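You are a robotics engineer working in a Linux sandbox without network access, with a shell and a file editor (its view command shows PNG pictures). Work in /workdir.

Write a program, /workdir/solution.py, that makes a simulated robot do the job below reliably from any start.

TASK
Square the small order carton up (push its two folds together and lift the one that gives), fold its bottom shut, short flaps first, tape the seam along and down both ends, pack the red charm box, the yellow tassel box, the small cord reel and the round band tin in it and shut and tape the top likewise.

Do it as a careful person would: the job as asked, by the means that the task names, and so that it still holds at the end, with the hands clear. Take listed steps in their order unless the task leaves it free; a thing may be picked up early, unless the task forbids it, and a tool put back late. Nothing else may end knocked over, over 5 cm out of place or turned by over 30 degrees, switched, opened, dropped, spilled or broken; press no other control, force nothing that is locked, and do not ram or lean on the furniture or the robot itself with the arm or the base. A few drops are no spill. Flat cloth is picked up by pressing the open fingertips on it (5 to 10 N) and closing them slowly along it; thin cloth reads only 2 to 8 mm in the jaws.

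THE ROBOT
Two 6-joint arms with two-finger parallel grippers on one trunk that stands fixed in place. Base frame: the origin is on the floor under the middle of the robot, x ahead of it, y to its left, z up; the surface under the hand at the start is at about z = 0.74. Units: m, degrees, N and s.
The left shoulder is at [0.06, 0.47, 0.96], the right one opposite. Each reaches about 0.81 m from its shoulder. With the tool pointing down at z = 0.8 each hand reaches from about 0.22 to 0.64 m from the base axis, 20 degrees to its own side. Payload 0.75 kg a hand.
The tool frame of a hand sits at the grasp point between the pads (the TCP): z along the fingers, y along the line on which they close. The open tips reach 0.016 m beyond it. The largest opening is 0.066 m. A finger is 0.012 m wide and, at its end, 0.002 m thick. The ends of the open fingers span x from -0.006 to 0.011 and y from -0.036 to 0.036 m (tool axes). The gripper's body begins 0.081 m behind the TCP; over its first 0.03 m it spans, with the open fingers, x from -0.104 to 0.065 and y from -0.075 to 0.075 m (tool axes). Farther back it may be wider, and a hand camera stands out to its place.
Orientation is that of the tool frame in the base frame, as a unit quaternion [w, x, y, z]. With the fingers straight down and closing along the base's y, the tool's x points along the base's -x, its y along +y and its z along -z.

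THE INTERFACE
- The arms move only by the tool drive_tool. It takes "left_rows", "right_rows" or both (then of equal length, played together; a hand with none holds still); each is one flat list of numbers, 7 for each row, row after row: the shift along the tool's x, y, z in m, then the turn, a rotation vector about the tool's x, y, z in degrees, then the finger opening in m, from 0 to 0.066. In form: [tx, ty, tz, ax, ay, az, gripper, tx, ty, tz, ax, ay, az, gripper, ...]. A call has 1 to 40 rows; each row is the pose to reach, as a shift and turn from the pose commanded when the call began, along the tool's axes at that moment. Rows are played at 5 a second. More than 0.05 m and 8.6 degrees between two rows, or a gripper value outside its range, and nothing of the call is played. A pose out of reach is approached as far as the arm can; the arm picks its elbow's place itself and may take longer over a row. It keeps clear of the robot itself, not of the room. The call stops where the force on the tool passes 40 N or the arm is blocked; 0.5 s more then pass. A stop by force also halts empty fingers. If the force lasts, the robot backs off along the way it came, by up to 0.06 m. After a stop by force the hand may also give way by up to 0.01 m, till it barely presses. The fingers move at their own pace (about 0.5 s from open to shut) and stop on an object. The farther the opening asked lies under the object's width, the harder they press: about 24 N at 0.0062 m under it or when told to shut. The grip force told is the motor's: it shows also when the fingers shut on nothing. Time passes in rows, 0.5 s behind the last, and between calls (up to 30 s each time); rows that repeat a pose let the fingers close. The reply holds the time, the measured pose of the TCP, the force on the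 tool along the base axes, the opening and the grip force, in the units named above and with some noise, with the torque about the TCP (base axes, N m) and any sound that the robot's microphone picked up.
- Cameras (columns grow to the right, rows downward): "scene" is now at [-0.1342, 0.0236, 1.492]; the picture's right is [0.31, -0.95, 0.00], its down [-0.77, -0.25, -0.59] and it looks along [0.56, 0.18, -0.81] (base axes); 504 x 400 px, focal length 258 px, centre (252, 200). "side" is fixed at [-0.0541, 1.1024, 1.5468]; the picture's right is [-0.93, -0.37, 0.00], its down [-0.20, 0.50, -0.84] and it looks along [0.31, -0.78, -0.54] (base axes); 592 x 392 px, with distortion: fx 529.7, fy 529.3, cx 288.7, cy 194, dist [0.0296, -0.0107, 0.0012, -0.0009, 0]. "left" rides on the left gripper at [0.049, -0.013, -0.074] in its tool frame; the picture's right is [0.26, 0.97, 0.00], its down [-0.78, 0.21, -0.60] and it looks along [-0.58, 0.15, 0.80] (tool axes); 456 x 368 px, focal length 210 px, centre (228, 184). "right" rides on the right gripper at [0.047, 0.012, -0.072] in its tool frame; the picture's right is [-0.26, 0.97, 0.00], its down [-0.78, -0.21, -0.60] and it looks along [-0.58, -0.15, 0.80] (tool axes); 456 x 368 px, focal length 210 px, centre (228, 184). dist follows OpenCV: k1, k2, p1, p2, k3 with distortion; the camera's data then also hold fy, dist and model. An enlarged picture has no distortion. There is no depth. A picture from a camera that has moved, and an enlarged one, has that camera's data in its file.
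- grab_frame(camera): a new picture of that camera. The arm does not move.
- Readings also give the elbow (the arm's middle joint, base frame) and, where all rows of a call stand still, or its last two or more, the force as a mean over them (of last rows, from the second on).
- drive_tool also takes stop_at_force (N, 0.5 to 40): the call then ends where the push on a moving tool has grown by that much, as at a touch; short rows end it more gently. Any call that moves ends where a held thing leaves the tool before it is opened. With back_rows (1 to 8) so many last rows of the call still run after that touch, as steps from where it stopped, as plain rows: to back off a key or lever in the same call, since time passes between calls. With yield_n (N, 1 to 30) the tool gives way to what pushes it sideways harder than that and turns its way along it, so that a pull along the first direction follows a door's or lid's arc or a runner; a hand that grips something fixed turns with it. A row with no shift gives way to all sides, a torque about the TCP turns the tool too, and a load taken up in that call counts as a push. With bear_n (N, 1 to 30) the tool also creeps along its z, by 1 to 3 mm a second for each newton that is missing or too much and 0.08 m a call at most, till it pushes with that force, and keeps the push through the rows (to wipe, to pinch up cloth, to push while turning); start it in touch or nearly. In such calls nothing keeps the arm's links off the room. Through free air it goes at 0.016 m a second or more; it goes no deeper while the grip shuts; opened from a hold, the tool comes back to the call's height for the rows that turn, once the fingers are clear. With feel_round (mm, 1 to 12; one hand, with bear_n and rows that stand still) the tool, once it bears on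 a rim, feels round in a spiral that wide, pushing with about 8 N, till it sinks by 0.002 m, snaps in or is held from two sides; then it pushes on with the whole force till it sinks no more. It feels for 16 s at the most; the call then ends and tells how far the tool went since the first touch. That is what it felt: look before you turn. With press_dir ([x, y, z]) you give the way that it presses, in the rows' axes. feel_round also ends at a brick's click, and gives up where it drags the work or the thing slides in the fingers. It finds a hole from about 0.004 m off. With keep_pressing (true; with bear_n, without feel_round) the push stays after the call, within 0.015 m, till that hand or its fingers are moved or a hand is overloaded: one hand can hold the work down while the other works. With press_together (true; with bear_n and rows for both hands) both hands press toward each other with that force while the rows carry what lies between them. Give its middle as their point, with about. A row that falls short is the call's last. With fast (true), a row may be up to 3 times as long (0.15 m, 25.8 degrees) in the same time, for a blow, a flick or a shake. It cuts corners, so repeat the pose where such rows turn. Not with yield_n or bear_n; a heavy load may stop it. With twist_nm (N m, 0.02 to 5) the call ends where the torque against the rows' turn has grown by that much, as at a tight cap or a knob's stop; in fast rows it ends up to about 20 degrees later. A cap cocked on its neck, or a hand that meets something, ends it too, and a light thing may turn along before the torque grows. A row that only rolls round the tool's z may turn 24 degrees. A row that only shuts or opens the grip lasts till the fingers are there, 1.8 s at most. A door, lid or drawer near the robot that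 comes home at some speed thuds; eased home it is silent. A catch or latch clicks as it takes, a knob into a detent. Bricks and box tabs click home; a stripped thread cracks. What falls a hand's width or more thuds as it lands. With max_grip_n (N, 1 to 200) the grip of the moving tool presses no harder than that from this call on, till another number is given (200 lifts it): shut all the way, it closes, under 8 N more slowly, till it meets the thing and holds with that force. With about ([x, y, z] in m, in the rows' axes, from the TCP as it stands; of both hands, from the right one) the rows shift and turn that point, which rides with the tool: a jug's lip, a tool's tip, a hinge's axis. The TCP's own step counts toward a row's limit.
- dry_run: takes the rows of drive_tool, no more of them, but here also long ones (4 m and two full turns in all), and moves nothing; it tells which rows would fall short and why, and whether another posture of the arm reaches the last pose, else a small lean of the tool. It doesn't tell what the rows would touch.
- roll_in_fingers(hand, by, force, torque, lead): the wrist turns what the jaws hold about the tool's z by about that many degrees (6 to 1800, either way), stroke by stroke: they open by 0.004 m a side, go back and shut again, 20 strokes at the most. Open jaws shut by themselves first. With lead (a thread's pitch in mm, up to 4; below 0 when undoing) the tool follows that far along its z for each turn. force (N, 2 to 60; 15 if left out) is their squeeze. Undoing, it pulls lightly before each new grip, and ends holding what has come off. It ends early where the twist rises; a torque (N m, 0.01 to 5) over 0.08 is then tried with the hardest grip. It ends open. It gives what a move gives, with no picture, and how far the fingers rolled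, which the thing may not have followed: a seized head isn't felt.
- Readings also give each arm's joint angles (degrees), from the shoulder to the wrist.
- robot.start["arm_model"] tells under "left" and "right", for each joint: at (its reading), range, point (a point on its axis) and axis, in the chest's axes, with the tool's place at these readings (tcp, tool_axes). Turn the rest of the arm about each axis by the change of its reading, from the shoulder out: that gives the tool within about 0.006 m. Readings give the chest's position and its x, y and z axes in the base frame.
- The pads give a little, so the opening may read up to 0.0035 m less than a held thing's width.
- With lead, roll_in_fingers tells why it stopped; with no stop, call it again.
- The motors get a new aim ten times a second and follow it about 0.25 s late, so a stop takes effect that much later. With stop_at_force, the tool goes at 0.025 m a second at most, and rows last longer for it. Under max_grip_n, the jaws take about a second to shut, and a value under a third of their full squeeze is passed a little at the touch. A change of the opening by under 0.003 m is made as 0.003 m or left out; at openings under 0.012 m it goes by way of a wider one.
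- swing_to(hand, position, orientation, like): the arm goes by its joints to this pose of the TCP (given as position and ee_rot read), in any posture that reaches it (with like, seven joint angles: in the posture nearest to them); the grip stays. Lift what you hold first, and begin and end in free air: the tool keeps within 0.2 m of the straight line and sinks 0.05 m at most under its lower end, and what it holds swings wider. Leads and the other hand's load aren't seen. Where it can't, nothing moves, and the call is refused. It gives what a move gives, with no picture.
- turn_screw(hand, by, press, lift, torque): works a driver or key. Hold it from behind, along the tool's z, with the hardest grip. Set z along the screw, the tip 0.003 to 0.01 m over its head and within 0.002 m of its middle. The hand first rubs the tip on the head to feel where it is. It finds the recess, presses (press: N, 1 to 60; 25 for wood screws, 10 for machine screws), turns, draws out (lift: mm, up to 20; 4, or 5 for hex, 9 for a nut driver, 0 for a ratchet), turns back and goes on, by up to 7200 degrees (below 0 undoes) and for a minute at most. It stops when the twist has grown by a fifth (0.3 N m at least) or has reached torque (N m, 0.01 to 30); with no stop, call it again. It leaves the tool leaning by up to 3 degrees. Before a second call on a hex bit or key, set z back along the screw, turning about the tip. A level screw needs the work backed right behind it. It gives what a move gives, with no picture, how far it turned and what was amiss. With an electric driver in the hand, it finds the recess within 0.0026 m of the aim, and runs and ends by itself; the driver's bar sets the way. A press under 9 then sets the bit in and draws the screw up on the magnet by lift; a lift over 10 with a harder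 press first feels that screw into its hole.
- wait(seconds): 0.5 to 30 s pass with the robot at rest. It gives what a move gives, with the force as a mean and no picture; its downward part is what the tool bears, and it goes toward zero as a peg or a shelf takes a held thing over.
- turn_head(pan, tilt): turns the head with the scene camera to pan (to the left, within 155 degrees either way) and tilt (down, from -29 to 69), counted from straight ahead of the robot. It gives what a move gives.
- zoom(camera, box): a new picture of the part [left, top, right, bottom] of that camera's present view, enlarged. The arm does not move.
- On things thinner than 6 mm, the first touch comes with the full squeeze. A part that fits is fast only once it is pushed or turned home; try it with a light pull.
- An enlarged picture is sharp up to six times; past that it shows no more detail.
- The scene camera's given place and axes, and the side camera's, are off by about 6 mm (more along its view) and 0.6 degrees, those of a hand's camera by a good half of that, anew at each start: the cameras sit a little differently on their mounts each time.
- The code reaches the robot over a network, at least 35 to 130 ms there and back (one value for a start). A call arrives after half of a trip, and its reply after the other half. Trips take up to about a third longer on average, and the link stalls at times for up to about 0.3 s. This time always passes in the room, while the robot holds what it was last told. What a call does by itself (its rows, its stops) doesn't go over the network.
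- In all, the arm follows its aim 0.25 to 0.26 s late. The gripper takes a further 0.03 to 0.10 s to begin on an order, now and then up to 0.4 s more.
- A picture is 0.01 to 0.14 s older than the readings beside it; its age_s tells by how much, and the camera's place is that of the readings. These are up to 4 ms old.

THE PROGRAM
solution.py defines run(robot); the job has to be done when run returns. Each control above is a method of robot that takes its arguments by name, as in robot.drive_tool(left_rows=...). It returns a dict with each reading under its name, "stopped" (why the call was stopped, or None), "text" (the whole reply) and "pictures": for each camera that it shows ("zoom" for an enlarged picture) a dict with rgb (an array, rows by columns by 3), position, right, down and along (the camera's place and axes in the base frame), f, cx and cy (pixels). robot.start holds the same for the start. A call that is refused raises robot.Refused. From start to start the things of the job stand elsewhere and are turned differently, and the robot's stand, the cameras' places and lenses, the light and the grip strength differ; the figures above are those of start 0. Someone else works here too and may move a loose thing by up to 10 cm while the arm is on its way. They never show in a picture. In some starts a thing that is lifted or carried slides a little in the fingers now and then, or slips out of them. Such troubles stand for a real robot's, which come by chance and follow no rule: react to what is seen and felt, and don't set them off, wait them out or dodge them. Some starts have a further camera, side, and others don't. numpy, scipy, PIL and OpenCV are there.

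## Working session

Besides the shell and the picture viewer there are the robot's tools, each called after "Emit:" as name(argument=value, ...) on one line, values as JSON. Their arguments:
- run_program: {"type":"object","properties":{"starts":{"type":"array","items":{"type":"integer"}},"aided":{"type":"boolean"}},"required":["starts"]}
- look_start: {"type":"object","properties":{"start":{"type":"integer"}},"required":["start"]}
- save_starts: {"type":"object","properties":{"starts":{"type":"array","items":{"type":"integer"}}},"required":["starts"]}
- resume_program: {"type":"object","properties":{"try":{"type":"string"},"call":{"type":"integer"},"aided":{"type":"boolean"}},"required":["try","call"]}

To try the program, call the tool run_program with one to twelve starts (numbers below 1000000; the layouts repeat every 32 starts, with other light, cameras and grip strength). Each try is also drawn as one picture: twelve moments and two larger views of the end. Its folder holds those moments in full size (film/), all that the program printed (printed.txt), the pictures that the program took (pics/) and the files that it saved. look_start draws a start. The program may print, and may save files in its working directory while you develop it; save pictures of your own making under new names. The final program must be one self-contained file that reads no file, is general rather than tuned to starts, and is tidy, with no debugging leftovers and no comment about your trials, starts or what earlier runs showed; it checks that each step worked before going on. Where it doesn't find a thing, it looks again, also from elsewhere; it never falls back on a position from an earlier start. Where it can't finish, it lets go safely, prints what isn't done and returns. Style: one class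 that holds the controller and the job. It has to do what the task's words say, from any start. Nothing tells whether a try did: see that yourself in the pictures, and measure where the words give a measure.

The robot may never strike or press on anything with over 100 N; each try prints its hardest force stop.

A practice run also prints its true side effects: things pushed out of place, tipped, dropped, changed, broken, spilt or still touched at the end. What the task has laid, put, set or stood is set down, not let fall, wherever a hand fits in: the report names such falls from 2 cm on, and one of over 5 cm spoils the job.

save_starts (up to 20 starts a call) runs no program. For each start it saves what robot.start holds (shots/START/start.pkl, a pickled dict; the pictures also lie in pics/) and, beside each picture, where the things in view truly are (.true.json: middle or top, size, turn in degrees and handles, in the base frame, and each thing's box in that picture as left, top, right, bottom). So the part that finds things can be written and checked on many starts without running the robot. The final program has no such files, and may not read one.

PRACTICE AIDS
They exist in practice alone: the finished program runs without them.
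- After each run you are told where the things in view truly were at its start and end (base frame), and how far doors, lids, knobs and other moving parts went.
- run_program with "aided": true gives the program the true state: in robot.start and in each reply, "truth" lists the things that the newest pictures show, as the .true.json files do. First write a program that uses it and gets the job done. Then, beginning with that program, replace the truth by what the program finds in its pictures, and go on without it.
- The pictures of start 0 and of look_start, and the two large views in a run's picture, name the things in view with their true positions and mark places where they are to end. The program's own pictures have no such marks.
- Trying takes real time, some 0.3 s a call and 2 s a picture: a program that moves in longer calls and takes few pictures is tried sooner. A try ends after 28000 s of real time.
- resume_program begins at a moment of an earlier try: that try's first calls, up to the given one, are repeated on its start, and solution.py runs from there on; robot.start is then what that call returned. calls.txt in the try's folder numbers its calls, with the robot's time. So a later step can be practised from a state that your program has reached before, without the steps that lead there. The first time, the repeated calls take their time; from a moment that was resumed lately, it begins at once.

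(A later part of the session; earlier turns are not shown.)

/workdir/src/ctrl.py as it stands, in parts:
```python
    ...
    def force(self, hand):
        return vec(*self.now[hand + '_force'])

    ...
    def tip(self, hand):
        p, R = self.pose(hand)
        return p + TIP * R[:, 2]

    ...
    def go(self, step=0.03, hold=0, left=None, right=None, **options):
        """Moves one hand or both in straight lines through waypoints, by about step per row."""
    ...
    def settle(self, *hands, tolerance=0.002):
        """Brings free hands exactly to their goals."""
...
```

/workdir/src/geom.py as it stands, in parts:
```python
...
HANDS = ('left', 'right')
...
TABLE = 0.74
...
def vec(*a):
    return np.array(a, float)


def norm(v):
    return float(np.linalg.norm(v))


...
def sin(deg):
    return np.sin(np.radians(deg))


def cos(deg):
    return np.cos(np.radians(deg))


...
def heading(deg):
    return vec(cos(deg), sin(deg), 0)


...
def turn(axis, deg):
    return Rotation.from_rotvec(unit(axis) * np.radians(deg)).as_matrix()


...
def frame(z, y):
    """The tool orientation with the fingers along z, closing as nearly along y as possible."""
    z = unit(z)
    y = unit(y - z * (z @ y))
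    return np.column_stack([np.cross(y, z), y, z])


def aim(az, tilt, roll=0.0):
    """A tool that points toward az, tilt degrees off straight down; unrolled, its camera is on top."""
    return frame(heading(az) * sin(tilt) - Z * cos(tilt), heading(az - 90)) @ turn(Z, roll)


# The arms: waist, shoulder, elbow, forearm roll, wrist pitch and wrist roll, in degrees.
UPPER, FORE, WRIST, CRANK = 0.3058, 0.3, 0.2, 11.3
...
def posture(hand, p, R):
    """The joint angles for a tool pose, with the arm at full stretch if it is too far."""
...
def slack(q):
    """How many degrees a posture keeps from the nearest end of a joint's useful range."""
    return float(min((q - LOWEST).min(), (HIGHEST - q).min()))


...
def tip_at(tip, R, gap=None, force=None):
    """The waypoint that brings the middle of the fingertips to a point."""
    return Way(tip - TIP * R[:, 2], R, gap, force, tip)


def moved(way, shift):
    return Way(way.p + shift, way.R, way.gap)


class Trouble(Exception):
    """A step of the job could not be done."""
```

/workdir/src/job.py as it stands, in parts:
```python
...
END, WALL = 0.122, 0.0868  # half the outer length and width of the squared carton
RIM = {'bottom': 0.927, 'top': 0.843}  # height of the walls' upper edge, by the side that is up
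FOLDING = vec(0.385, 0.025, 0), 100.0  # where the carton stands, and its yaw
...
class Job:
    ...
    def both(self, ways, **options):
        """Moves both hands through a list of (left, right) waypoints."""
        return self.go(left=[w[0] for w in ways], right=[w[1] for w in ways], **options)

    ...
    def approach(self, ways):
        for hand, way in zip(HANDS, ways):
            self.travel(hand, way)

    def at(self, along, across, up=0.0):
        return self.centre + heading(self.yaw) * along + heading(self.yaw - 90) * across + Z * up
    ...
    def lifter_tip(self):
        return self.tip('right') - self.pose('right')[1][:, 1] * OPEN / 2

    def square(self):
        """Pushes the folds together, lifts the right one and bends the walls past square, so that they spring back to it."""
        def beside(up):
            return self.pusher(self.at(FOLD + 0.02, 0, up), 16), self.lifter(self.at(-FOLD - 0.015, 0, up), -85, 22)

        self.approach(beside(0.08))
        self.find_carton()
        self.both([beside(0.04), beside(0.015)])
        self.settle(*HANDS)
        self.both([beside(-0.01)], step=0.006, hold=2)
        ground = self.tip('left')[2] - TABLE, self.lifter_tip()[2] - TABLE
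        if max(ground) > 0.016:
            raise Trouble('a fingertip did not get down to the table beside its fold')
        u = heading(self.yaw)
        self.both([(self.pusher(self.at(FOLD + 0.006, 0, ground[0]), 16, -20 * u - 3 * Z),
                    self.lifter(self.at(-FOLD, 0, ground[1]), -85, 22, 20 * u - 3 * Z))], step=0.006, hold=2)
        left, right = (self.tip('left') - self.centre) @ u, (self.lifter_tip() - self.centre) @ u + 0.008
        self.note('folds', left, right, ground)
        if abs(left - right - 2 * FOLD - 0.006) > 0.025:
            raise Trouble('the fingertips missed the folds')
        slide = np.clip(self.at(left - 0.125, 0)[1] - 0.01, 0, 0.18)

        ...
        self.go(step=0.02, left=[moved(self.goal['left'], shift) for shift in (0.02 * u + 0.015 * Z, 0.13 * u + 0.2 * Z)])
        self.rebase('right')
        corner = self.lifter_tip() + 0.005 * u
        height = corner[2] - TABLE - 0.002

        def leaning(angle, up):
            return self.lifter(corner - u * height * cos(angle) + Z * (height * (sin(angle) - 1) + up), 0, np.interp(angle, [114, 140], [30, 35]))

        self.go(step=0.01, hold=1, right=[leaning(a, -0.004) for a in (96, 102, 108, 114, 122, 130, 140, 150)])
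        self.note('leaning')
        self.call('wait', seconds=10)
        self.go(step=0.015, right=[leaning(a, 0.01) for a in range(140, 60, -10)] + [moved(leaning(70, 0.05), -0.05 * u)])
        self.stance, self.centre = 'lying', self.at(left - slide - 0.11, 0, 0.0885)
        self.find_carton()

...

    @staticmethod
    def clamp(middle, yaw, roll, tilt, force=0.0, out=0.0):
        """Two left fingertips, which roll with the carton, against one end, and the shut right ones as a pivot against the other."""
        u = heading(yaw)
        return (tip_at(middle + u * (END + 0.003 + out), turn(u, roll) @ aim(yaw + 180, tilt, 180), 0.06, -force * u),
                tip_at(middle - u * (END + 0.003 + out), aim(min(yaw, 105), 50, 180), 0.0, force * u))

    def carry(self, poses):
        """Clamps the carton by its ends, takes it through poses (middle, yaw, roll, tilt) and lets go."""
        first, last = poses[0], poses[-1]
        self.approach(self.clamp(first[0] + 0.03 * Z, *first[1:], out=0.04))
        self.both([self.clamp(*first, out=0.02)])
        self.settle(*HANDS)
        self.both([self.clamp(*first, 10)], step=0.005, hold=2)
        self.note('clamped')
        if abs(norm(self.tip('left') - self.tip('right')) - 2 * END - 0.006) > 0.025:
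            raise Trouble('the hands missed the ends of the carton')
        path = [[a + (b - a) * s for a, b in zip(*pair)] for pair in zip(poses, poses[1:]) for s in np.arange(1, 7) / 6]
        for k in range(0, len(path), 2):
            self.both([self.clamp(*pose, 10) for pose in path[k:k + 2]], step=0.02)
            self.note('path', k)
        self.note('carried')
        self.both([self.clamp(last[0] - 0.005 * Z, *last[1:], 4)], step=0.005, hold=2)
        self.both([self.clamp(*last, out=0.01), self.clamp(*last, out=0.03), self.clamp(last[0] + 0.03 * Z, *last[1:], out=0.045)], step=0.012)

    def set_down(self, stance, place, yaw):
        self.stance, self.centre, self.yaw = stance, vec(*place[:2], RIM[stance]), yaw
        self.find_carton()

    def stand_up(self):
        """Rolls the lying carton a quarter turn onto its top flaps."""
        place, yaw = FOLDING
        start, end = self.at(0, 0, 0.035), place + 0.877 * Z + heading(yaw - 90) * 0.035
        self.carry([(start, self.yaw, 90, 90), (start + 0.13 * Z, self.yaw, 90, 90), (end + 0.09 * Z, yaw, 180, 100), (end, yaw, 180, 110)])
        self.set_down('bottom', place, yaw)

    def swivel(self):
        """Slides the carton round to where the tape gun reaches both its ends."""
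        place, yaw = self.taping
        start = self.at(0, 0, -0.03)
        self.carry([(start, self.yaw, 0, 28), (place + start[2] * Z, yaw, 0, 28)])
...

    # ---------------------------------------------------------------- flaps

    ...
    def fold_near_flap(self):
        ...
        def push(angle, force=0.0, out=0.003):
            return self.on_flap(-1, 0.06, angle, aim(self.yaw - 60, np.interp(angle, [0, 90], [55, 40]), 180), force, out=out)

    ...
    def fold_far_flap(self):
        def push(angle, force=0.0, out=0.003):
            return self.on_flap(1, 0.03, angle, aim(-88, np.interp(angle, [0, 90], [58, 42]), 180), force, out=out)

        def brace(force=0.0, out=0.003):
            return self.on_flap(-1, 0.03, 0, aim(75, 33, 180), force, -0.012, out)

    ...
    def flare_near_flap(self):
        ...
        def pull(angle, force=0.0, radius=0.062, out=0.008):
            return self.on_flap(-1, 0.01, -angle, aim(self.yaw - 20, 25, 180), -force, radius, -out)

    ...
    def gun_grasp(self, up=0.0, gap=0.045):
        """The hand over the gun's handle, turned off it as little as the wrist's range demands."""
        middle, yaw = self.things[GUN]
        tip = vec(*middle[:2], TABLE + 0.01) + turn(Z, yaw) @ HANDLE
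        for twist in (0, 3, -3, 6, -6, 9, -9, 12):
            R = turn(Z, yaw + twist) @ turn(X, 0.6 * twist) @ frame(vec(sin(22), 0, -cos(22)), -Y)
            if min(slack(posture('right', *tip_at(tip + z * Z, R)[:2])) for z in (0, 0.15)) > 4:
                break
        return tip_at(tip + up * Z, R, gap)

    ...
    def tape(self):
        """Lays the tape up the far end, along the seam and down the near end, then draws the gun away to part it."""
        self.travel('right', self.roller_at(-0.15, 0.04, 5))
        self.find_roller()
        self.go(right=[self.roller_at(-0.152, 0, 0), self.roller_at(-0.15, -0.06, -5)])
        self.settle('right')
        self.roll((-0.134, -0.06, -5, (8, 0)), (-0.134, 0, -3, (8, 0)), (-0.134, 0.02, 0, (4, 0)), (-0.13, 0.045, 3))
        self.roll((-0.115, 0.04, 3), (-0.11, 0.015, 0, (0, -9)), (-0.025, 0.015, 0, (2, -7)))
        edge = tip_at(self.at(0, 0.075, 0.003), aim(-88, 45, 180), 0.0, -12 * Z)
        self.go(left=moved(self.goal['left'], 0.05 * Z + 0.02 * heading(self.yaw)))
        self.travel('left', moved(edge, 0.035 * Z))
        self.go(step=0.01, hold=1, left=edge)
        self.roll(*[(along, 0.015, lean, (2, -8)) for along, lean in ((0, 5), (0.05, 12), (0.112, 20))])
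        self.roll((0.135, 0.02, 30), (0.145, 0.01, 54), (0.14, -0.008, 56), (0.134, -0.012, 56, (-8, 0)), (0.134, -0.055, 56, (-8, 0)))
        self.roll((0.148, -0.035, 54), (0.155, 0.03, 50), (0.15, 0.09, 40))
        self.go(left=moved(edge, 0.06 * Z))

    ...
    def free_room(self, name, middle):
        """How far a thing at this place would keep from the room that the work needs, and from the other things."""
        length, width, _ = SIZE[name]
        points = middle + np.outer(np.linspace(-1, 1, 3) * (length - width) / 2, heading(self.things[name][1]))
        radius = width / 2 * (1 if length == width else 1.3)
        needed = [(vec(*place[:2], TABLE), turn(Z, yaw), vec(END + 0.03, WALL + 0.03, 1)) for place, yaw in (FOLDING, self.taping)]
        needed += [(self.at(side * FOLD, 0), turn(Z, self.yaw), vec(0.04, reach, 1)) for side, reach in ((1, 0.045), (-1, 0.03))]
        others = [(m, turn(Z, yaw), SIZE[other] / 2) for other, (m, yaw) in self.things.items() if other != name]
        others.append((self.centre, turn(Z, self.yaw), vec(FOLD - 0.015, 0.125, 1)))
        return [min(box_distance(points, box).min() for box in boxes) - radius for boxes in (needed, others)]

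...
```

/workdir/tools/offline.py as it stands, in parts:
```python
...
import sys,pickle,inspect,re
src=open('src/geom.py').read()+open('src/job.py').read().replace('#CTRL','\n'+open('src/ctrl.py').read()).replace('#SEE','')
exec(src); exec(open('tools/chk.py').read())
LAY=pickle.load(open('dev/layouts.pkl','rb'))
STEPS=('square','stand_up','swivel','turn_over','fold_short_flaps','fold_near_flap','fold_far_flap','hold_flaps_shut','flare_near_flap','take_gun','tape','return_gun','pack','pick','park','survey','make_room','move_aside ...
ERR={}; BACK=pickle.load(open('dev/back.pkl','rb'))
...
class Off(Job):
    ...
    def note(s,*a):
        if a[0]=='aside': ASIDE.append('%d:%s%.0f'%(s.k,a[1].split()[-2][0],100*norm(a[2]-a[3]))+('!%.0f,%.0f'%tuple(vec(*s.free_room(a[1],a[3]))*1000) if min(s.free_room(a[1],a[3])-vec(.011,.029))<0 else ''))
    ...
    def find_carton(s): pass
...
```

```bash
cd /workdir
python3 - <<'E'
s=open('src/job.py').read()
def rep(a,b,n=1):
    global s
    assert s.count(a)>=1,a
    s=s.replace(a,b)
rep("""        self.both([beside(-0.01)], step=0.006, hold=2)
        ground = self.tip('left')[2] - TABLE, self.lifter_tip()[2] - TABLE
        if max(ground) > 0.016:
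            raise Trouble('a fingertip did not get down to the table beside its fold')
""","""        ground = self.touch_table('left', partial(self.tip, 'left')), self.touch_table('right', self.lifter_tip)
""")
rep("""    def square(self):
""","""    def touch_table(self, hand, tip):
        \"\"\"Lowers a hand till it bears on the table; returns the height that its fingertip then reads.\"\"\"
        for _ in range(4):
            idle = self.force(hand)[2]
            self.go(step=0.004, stop_at_force=5, **{hand: moved(self.goal[hand], Z * (TABLE - 0.015 - tip()[2]))})
            self.note('touch', tip()[2], self.force(hand)[2] - idle)
            if tip()[2] < TABLE + 0.012:
                return tip()[2] - TABLE
        raise Trouble(f'the {hand} hand did not get down to the table')

    def square(self):
""")
rep("self.both([beside(0.04), beside(0.015)])","self.both([beside(0.05), beside(0.02)])")
rep("(96, 102, 108, 114, 122, 130, 140, 150)","(96, 102, 108, 114, 122, 130, 139)")
rep("range(140, 60, -10)","range(130, 60, -10)")
a=s.index("    @staticmethod\n    def clamp("); b=s.index("    # ---------------------------------------------------------------- flaps")
s=s[:a]+'''    @staticmethod
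    def clamp(middle, yaw, roll=None, tilt=None, force=0.0, out=0.0):
        """Fingertips against both ends. The right ones are a pivot; given a roll, the left ones are open and roll the carton."""
        u = heading(yaw)
        reach = u * (END + 0.003 + out)
        if roll is None:
            return (tip_at(middle + reach, edgewise(yaw + 180, 30, u), 0.0, -force * u),
                    tip_at(middle - reach, edgewise(np.interp(yaw, [110, 150], [yaw, yaw - 25]), 38, u), 0.0, force * u))
        return (tip_at(middle + reach, turn(u, roll) @ aim(yaw + 180, tilt, 180), 0.06, -force * u),
                tip_at(middle - reach, edgewise(yaw, 60, u), 0.0, force * u))

    def carry(self, poses):
        """Clamps the carton by its ends, takes it through poses (middle, yaw and perhaps roll and tilt) and lets go."""
        first, last = poses[0], poses[-1]
        self.approach(self.clamp(first[0] + 0.03 * Z, *first[1:], out=0.04))
        self.both([self.clamp(*first, out=0.02)])
        self.settle(*HANDS)
        self.both([self.clamp(*first, force=10)], step=0.005, hold=2)
        self.note('clamped')
        if abs(norm(self.tip('left') - self.tip('right')) - 2 * END - 0.006) > 0.025:
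            raise Trouble('the hands missed the ends of the carton')
        for pair in zip(poses, poses[1:]):
            self.both([self.clamp(*[a + (b - a) * s for a, b in zip(*pair)], force=10) for s in np.arange(1, 7) / 6], step=0.02)
            self.note('carried')
        self.both([self.clamp(last[0] - 0.004 * Z, *last[1:], force=5)], step=0.005, hold=2)
        self.both([self.clamp(*last, out=0.01), self.clamp(*last, out=0.03), self.clamp(last[0] + 0.03 * Z, *last[1:], out=0.045)], step=0.012)

    def set_down(self, stance, place, yaw):
        self.stance, self.centre, self.yaw = stance, vec(*place[:2], RIM[stance]), yaw
        self.find_carton()

    def stand_up(self):
        """Rolls the lying carton a quarter turn onto its top flaps."""
        place, yaw = FOLDING
        start, end = self.at(0, 0, 0.035), place + 0.877 * Z + heading(yaw - 90) * 0.035
        self.carry([(start, self.yaw, 90, 90), (start + 0.13 * Z, self.yaw, 90, 90), (end + 0.09 * Z, yaw, 180, 90), (end, yaw, 180, 97)])
        self.set_down('bottom', place, yaw)

    def slide(self, place, yaw):
        """Slides the standing carton along the table, then turns it."""
        start = self.at(0, 0, -0.035)
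        end = place + start[2] * Z
        self.carry([(start, self.yaw), (end, self.yaw), (end, yaw)])
        self.set_down(self.stance, place, yaw)

    def swivel(self):
        self.slide(*self.taping)

    def turn_over(self):
        """Turns the carton from its top flaps onto its taped bottom."""
        place, yaw = FOLDING
        self.slide(self.taping[0], yaw)
        start, high = self.at(0, 0, -0.073), place + 0.96 * Z
        self.carry([(start, self.yaw, 180, 100), (start + 0.07 * Z, self.yaw, 180, 95), (high, yaw, 180, 90), (high, yaw, 90, 90),
                    (high, yaw, 0, 90), (place + 0.816 * Z, yaw, 0, 79)])
        self.set_down('top', place, yaw)

'''+s[b:]
rep("aim(self.yaw - 60, np.interp(angle, [0, 90], [55, 40]), 180)","aim(self.yaw - 80, np.interp(angle, [0, 90], [55, 40]), 90)")
rep("aim(-88, np.interp(angle, [0, 90], [58, 42]), 180)","aim(self.yaw + 102, np.interp(angle, [0, 90], [55, 40]), -90)")
rep("aim(75, 33, 180), force","aim(self.yaw - 90, 28, 90), force")
rep("aim(self.yaw - 20, 25, 180)","aim(self.yaw, 10, 180)")
rep("""        for twist in (0, 3, -3, 6, -6, 9, -9, 12):
            R = turn(Z, yaw + twist) @ turn(X, 0.6 * twist) @ frame(vec(sin(22), 0, -cos(22)), -Y)
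            if min(slack(posture('right', *tip_at(tip + z * Z, R)[:2])) for z in (0, 0.15)) > 4:
                break
""","""        options = [turn(Z, yaw + twist) @ turn(X, 0.6 * twist) @ aim(0, pitch) for twist in (0, 3, -3, 6, -6, 9, -9) for pitch in (22, 14)]
        R = max(options, key=lambda R: min(4, *(slack(posture('right', *tip_at(tip + z * Z, R)[:2])) for z in (0, 0.17))))
""")
rep("for place, yaw in (FOLDING, self.taping)]","\n                  for place, yaw in (FOLDING, self.taping, (self.taping[0], 100), (self.taping[0], 125))]")
rep("(0.15, 0.09, 40)","(0.135, 0.09, 45)")
open('src/job.py','w').write(s)
s=open('src/geom.py').read()
rep("# The arms: waist","""def edgewise(az, tilt, normal):
    \"\"\"A slanted tool that meets a face with the broad edge of a fingertip, which grips where a corner would slip.\"\"\"
    return frame(heading(az) * sin(tilt) - Z * cos(tilt), normal)


# The arms: waist""")
open('src/geom.py','w').write(s)
E
sed -i "s/'swivel',/'slide',/" tools/offline.py; python3 tools/offline.py 0 7 24 2>&1 | tail -30
```

```text
0:c24 0:b4 7:b3 24:c8 24:t4
('bottom', 'fold_far_flap', 'the left hand cannot reach its place') 3 [(0, [-31, 32, 70, -57, 74, -175]), (7, [-34, 45, 48, -55, 84, 180])]
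f:make_room r plat=9(0)
f:square l table=3(24) char=8(7)
l:stand_up l char=7(7)
b:slide/t r leaf=-12(7) q3=-2(0)[20,59,26,38,103,-37]
b:slide r leaf=-12(7) q3=-4(0)[20,61,24,38,105,-36]
b:fold_far_flap/t r q3=-1(0)[18,56,27,38,106,-38] leaf=-4(7)
b:fold_far_flap l q6=-2(0)[-45,37,64,-42,65,-174]
b:tape r q3=-4(7)[93,41,24,-58,99,7] leaf=8(7)
b:return_gun/t r q3=-1(7)[94,36,27,-59,101,7]
b:turn_over l char=-7(7) q6=-1(0)[-20,39,133,-118,75,173]
t:pick r plat=9(0)
t:slide r leaf=-21(7)
t:fold_far_flap/t r leaf=-16(7) q5=0(7)[56,4,136,-15,12,-70]
t:fold_far_flap l q6=-2(0)[-45,43,71,-46,57,-174]
t:fold_far_flap r q5=-0(7)[56,3,138,-16,12,-68]
t:hold_flaps_shut/t l q6=1(7)[-36,44,55,-49,77,-171]
t:take_gun/t r q5=1(7)[54,2,138,-15,13,-64]
t:tape r leaf=8(7)
```

```bash
cd /workdir && wc -l src/*.py dev/aided.py tools/offline.py && cat src/geom.py src/ctrl.py
```

```text
  170 src/ctrl.py
  176 src/geom.py
  476 src/job.py
   93 dev/aided.py
   62 tools/offline.py
  977 total
from collections import namedtuple
from functools import partial

import cv2
import numpy as np
from scipy.optimize import least_squares, minimize
from scipy.spatial.transform import Rotation

HANDS = ('left', 'right')
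SIDE = {'left': 1.0, 'right': -1.0}
OTHER = {'left': 'right', 'right': 'left'}
X, Y, Z = np.eye(3)
TABLE = 0.74
OPEN = 0.066
TIP = 0.016


def vec(*a):
    return np.array(a, float)


def norm(v):
    return float(np.linalg.norm(v))


def unit(v):
    return np.asarray(v, float) / norm(v)


def sin(deg):
    return np.sin(np.radians(deg))


def cos(deg):
    return np.cos(np.radians(deg))


def wrap(deg, period=360.0):
    return (deg + period / 2) % period - period / 2


def heading(deg):
    return vec(cos(deg), sin(deg), 0)


def azimuth(v):
    return float(np.degrees(np.arctan2(v[1], v[0])))


def turn(axis, deg):
    return Rotation.from_rotvec(unit(axis) * np.radians(deg)).as_matrix()


def rotvec(R):
    return np.degrees(Rotation.from_matrix(R).as_rotvec())


def between(a, b, share):
    """The pose that lies this share of the way from pose a to pose b."""
    return a[0] + share * (b[0] - a[0]), a[1] @ Rotation.from_rotvec(share * np.radians(rotvec(a[1].T @ b[1]))).as_matrix()


def frame(z, y):
    """The tool orientation with the fingers along z, closing as nearly along y as possible."""
    z = unit(z)
    y = unit(y - z * (z @ y))
    return np.column_stack([np.cross(y, z), y, z])


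def aim(az, tilt, roll=0.0):
    """A tool that points toward az, tilt degrees off straight down; unrolled, its camera is on top."""
    return frame(heading(az) * sin(tilt) - Z * cos(tilt), heading(az - 90)) @ turn(Z, roll)


def edgewise(az, tilt, normal):
    """A slanted tool that meets a face with the broad edge of a fingertip, which grips where a corner would slip."""
    return frame(heading(az) * sin(tilt) - Z * cos(tilt), normal)


# The arms: waist, shoulder, elbow, forearm roll, wrist pitch and wrist roll, in degrees.
UPPER, FORE, WRIST, CRANK = 0.3058, 0.3, 0.2, 11.3
LOWEST = vec(-170, -95, 28, -170, 12, -172)
HIGHEST = vec(170, 68, 165, 170, 120, 172)
STIFFNESS = vec(78, 500, 450, 30, 80, 25)  # N m per radian
DRAG = vec(0.06, 0.65, 0.44, 0.25, 0.26, 0.18)  # degrees by which friction holds each joint back


def shoulder(hand):
    return vec(0.06, 0.47 * SIDE[hand], 0.96)


def links(hand, q):
    """Elbow, wrist, TCP and tool orientation for one posture or an array of them."""
    q = np.asarray(q, float)
    upper = Rotation.from_euler('ZY', np.stack([q[..., 0], q[..., 1] + CRANK], -1), degrees=True)
    fore = Rotation.from_euler('ZY', np.stack([q[..., 0], q[..., 1] + q[..., 2]], -1), degrees=True)
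    R = (fore * Rotation.from_euler('ZYZ', q[..., 3:], degrees=True)).as_matrix()
    elbow = shoulder(hand) + UPPER * upper.as_matrix()[..., 2]
    wrist = elbow + FORE * fore.as_matrix()[..., 2]
    return elbow, wrist, wrist + WRIST * R[..., 2], R


def forward(hand, q):
    return links(hand, q)[2:]


def posture(hand, p, R):
    """The joint angles for a tool pose, with the arm at full stretch if it is too far."""
    w = p - WRIST * R[:, 2] - shoulder(hand)
    d = np.clip(norm(w), 0.05, UPPER + FORE - 1e-6)
    bend = np.degrees(np.arccos((d * d - UPPER ** 2 - FORE ** 2) / (2 * UPPER * FORE)))
    lean = np.degrees(np.arctan2(norm(w[:2]), w[2]) - np.arccos((UPPER ** 2 + d * d - FORE ** 2) / (2 * UPPER * d)))
    M = (turn(Z, azimuth(w)) @ turn(Y, lean + bend)).T @ R
    pitch = np.degrees(np.arccos(np.clip(M[2, 2], -1, 1)))
    return vec(azimuth(w), lean - CRANK, bend + CRANK, azimuth(M[:, 2]), pitch, azimuth(vec(-M[2, 0], M[2, 1])))


def slack(q):
    """How many degrees a posture keeps from the nearest end of a joint's useful range."""
    return float(min((q - LOWEST).min(), (HIGHEST - q).min()))


def torques(hand, q, force, at):
    """The joint torques with which the arm pushes with this force at a point."""
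    elbow, wrist, _, R = links(hand, q)
    across = heading(q[0] + 90)
    along = (wrist - elbow) / FORE
    axes = (Z, across, across, along, turn(along, q[3]) @ across, R[:, 2])
    points = (shoulder(hand), shoulder(hand), elbow, wrist, wrist, wrist)
    return vec(*[a @ np.cross(at - o, force) for a, o in zip(axes, points)])


def hand_shape(gap):
    """Balls (x, y, z, radius in the tool frame) that cover a hand."""
    balls = [(-0.082, 0, -0.108, 0.03), (-0.045, 0, -0.115, 0.02), (0.05, 0, -0.08, 0.018),
             (0, 0, -0.14, 0.038), (0, 0, -0.19, 0.038)]
    balls += [(0, y, -0.102, 0.026) for y in (-0.055, -0.02, 0.02, 0.055)]
    for s in (-1, 1):
        balls += [(0, s * (gap / 2 + y), z, r) for y, z, r in ((0, 0.012, 0.006), (0.006, -0.018, 0.011), (0.012, -0.055, 0.018))]
    return np.array(balls)


def arm_shape(hand, qs, balls):
    """Centres (postures x balls x 3) and radii of the balls that cover a hand and its forearm."""
    elbow, wrist, p, R = links(hand, np.atleast_2d(qs))
    forearm = [wrist + (elbow - wrist) * s for s in (0.17, 0.35, 0.55, 0.8)]
    centres = np.concatenate([p[:, None] + np.einsum('nij,kj->nki', R, balls[:, :3]), np.stack(forearm, 1)], 1)
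    return centres, np.concatenate([balls[:, 3], np.full(4, 0.038)])


def box_distance(points, box):
    """Signed distances from points to a box (centre, axes, half sizes)."""
    centre, axes, half = box
    d = np.abs((points - centre) @ axes) - half
    return np.linalg.norm(np.maximum(d, 0), axis=-1) + np.minimum(d.max(-1), 0)


def block(low, high):
    return (vec(*low) + high) / 2, np.eye(3), (vec(*high) - low) / 2


# A waypoint: the TCP, its orientation, the opening, and a force that is to be exerted at a point.
Way = namedtuple('Way', 'p R gap force at', defaults=(None, None, None))


def tip_at(tip, R, gap=None, force=None):
    """The waypoint that brings the middle of the fingertips to a point."""
    return Way(tip - TIP * R[:, 2], R, gap, force, tip)


def moved(way, shift):
    return Way(way.p + shift, way.R, way.gap)


class Trouble(Exception):
    """A step of the job could not be done."""
    # ---------------------------------------------------------------- readings and moves

    def call(self, name, **arguments):
        reply = getattr(self.robot, name)(**arguments)
        if 'left_position' in reply:
            self.now = reply
        return reply

    def pose(self, hand):
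        w, x, y, z = self.now[hand + '_ee_rot']
        return vec(*self.now[hand + '_position']), Rotation.from_quat([x, y, z, w]).as_matrix()

    def joints(self, hand):
        return posture(hand, *self.pose(hand))

    def force(self, hand):
        return vec(*self.now[hand + '_force'])

    def width(self, hand):
        return self.now[hand + '_finger_gap']

    def tip(self, hand):
        p, R = self.pose(hand)
        return p + TIP * R[:, 2]

    def rebase(self, hand):
        """Takes the measured pose as the one aimed at, as the robot does after a stop."""
        self.sent[hand] = self.pose(hand)
        self.goal[hand] = Way(*self.pose(hand))
        self.lead[hand], self.strain[hand] = np.zeros(6), np.zeros(6)

    def anchor(self, hand):
        """Books what a free hand is off its goal as an offset, which later moves make up for."""
        (p, R), (p0, R0), goal = self.pose(hand), self.sent[hand], self.goal[hand]
        self.sent[hand] = p0 + p - goal.p, R @ goal.R.T @ R0

    def command(self, hand, before, q, strain):
        """The pose to command so that the arm gets from one posture to the next against friction and load."""
        change = q - before
        self.lead[hand] = np.clip(self.lead[hand] + 4 * change, -DRAG, DRAG)
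        return forward(hand, q + self.lead[hand] + strain)

    def play(self, tracks, **options):
        """Plays equally long lists of (position, orientation, opening); returns why it stopped, if it did."""
        rows, last = [], {h: self.sent[h] for h in tracks}
        for row in zip(*tracks.values()):
            row = dict(zip(tracks, row))
            parts = int(max(max(norm(row[h][0] - last[h][0]) / 0.048, norm(rotvec(last[h][1].T @ row[h][1])) / 8.3) for h in row)) + 1
            rows += [{h: (*between(last[h], row[h], (k + 1) / parts), row[h][2]) for h in row} for k in range(parts)]
            last = row
        while rows:
            count = 1
            while count < min(40, len(rows)) and all(norm(rotvec(self.sent[h][1].T @ rows[count][h][1])) < 150 for h in tracks):
                count += 1
            part, rows, lists = rows[:count], rows[count:], {}
            for h in tracks:
                p0, R0 = self.sent[h]
                lists[h + '_rows'] = [round(float(v), 5) for p, R, gap in (row[h] for row in part)
                                      for v in (*(R0.T @ (p - p0)), *rotvec(R0.T @ R), np.clip(gap, 0, OPEN))]
                self.sent[h], self.gap[h] = part[-1][h][:2], part[-1][h][2]
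            reply = self.call('drive_tool', **lists, **options)
            if reply['stopped'] or 'out of reach' in reply['text']:
                for h in tracks:
                    self.rebase(h)
            if reply['stopped']:
                return reply['stopped']
        return None

    def go(self, step=0.03, hold=0, left=None, right=None, **options):
        """Moves one hand or both in straight lines through waypoints, by about step per row."""
        ways = {h: [w] if isinstance(w, Way) else list(w) for h, w in (('left', left), ('right', right)) if w}
        tracks = {h: [] for h in ways}
        at = {h: posture(h, *self.goal[h][:2]) for h in ways}
        for k in range(max(map(len, ways.values()))):
            to = {h: w[min(k, len(w) - 1)] for h, w in ways.items()}
            count = int(max(max(norm(to[h].p - self.goal[h].p) / step, norm(rotvec(self.goal[h].R.T @ to[h].R)) / 6.5) for h in ways) - 1e-3) + 1
            for h, way in to.items():
                strain = np.zeros(6)
                if way.force is not None:
                    strain = np.degrees(torques(h, posture(h, way.p, way.R), way.force, way.at) / STIFFNESS)
                gap = (tracks[h][-1][2] if tracks[h] else self.gap[h]) if way.gap is None else way.gap
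                for s in np.arange(1, count + 1) / count:
                    q = posture(h, *between(self.goal[h], way, s))
                    q = np.clip(at[h] + wrap(q - at[h]), LOWEST - vec(2, 5, 4, 3, 12, 2), HIGHEST + 1)
                    tracks[h].append((*self.command(h, at[h], q, self.strain[h] + s * (strain - self.strain[h])), gap))
                    at[h] = q
                self.goal[h], self.strain[h] = way, strain
        return self.play({h: t + t[-1:] * hold for h, t in tracks.items()}, **options)

    def settle(self, *hands, tolerance=0.002):
        """Brings free hands exactly to their goals."""
        for _ in range(2):
            off = [h for h in hands if norm(self.pose(h)[0] - self.goal[h].p) > tolerance]
            for h in off:
                self.anchor(h)
            if off:
                self.go(**{h: self.goal[h] for h in off})

    def grip(self, hand, gap, **options):
        goal = self.goal[hand]
        return self.go(hold=2, **{hand: goal._replace(gap=gap)}, **options)

    def travel(self, hand, way):
        """Moves a free hand to a waypoint by its joints, round whatever is in the way."""
        end = posture(hand, way.p, way.R)
        if slack(end) < -3:
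            raise Trouble(f'the {hand} hand cannot reach its place')
        if way.gap is not None:
            self.gap[hand] = way.gap
        for _ in range(3):
            chain = self.route(hand, posture(hand, *self.goal[hand][:2]), end)
            if chain is None:
                raise Trouble(f'the {hand} hand has no free way')
            track = []
            for a, b in zip(chain, chain[1:]):
                p, R = forward(hand, np.linspace(a, b, 21))
                speed = max(np.linalg.norm(np.diff(p, axis=0), axis=1).max() / 0.038, np.abs(b - a).max() / 200,
                            np.linalg.norm(rotvec(R[:-1].transpose(0, 2, 1) @ R[1:]), axis=1).max() / 7)
                qs = np.linspace(a, b, int(20 * speed) + 2)
                track += [(*self.command(hand, q0, q1, 0), self.gap[hand]) for q0, q1 in zip(qs, qs[1:])]
            self.goal[hand], self.strain[hand] = Way(way.p, way.R), np.zeros(6)
            if not self.play({hand: track + track[-1:]}):
                return self.anchor(hand)
            self.go(**{hand: moved(self.goal[hand], 0.04 * Z)})
        raise Trouble(f'the {hand} hand is blocked')

    def balls(self, hand):
        return np.vstack([hand_shape(self.gap[hand]), *self.load[hand]])

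    def clearance(self, hand, qs, boxes):
        """How far each of these postures keeps from the boxes and from the other arm."""
        centres, radii = arm_shape(hand, qs, self.balls(hand))
        others, sizes = arm_shape(OTHER[hand], self.joints(OTHER[hand]), self.balls(OTHER[hand]))
        apart = (np.linalg.norm(centres[:, :, None] - others[0], axis=-1) - sizes).min(-1)
        for box in boxes:
            apart = np.minimum(apart, box_distance(centres, box))
        return (apart - radii).min(-1)

    def route(self, hand, start, end, margin=0.035):
        """The shortest chain of postures found from start to end that keeps clear of everything."""
        boxes = self.obstacles()
        ends = [(forward(hand, q), min(margin, self.clearance(hand, q, boxes)[0]) - 0.003) for q in (start, end)]

        def free(chain):
            qs = np.vstack([np.linspace(a, b, int(np.abs(b - a).max() / 3) + 2) for a, b in zip(chain, chain[1:])])
            gone = np.cumsum(np.abs(np.diff(qs, axis=0, prepend=qs[:1])) @ vec(8, 8, 6, 2, 3, 2) / 1000)
            need = np.minimum(margin, np.minimum(ends[0][1] + 0.1 * gone, ends[1][1] + 0.1 * (gone[-1] - gone)))
            return (self.clearance(hand, qs, boxes) >= need).all()

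        def length(chain):
            return sum(np.max(np.abs(b - a) * vec(1.5, 1.5, 1.5, 1, 1, 1)) for a, b in zip(chain, chain[1:]))

        def near(p, R, size):
            away = unit(shoulder(hand) - p) * rng.random() + Z * rng.random() - R[:, 2] * rng.random() + 0.4 * rng.normal(size=3)
            return posture(hand, p + size * rng.random() * unit(away), R)

        if free([start, end]):
            return [start, end]
        rng, best = np.random.default_rng(0), None
        for attempt in range(1500):
            if best and attempt > 250:
                break
            size = 0.15 + 0.25 * rng.random()
            vias = [near(*pose, size) for pose, _ in ends]
            middle = (vias[0] + vias[1]) / 2 + rng.normal(size=6) * vec(20, 15, 15, 15, 15, 15) + vec(15 * SIDE[hand], -15, 0, 0, 0, 0)
            vias = [vias[:1], vias[1:], vias, [middle], [vias[0], middle, vias[1]]][attempt % 5]
            chain = [start, *vias, end]
            if min(map(slack, vias)) >= 0 and (not best or length(chain) < length(best)) and free(chain):
                best = chain
        return best
```

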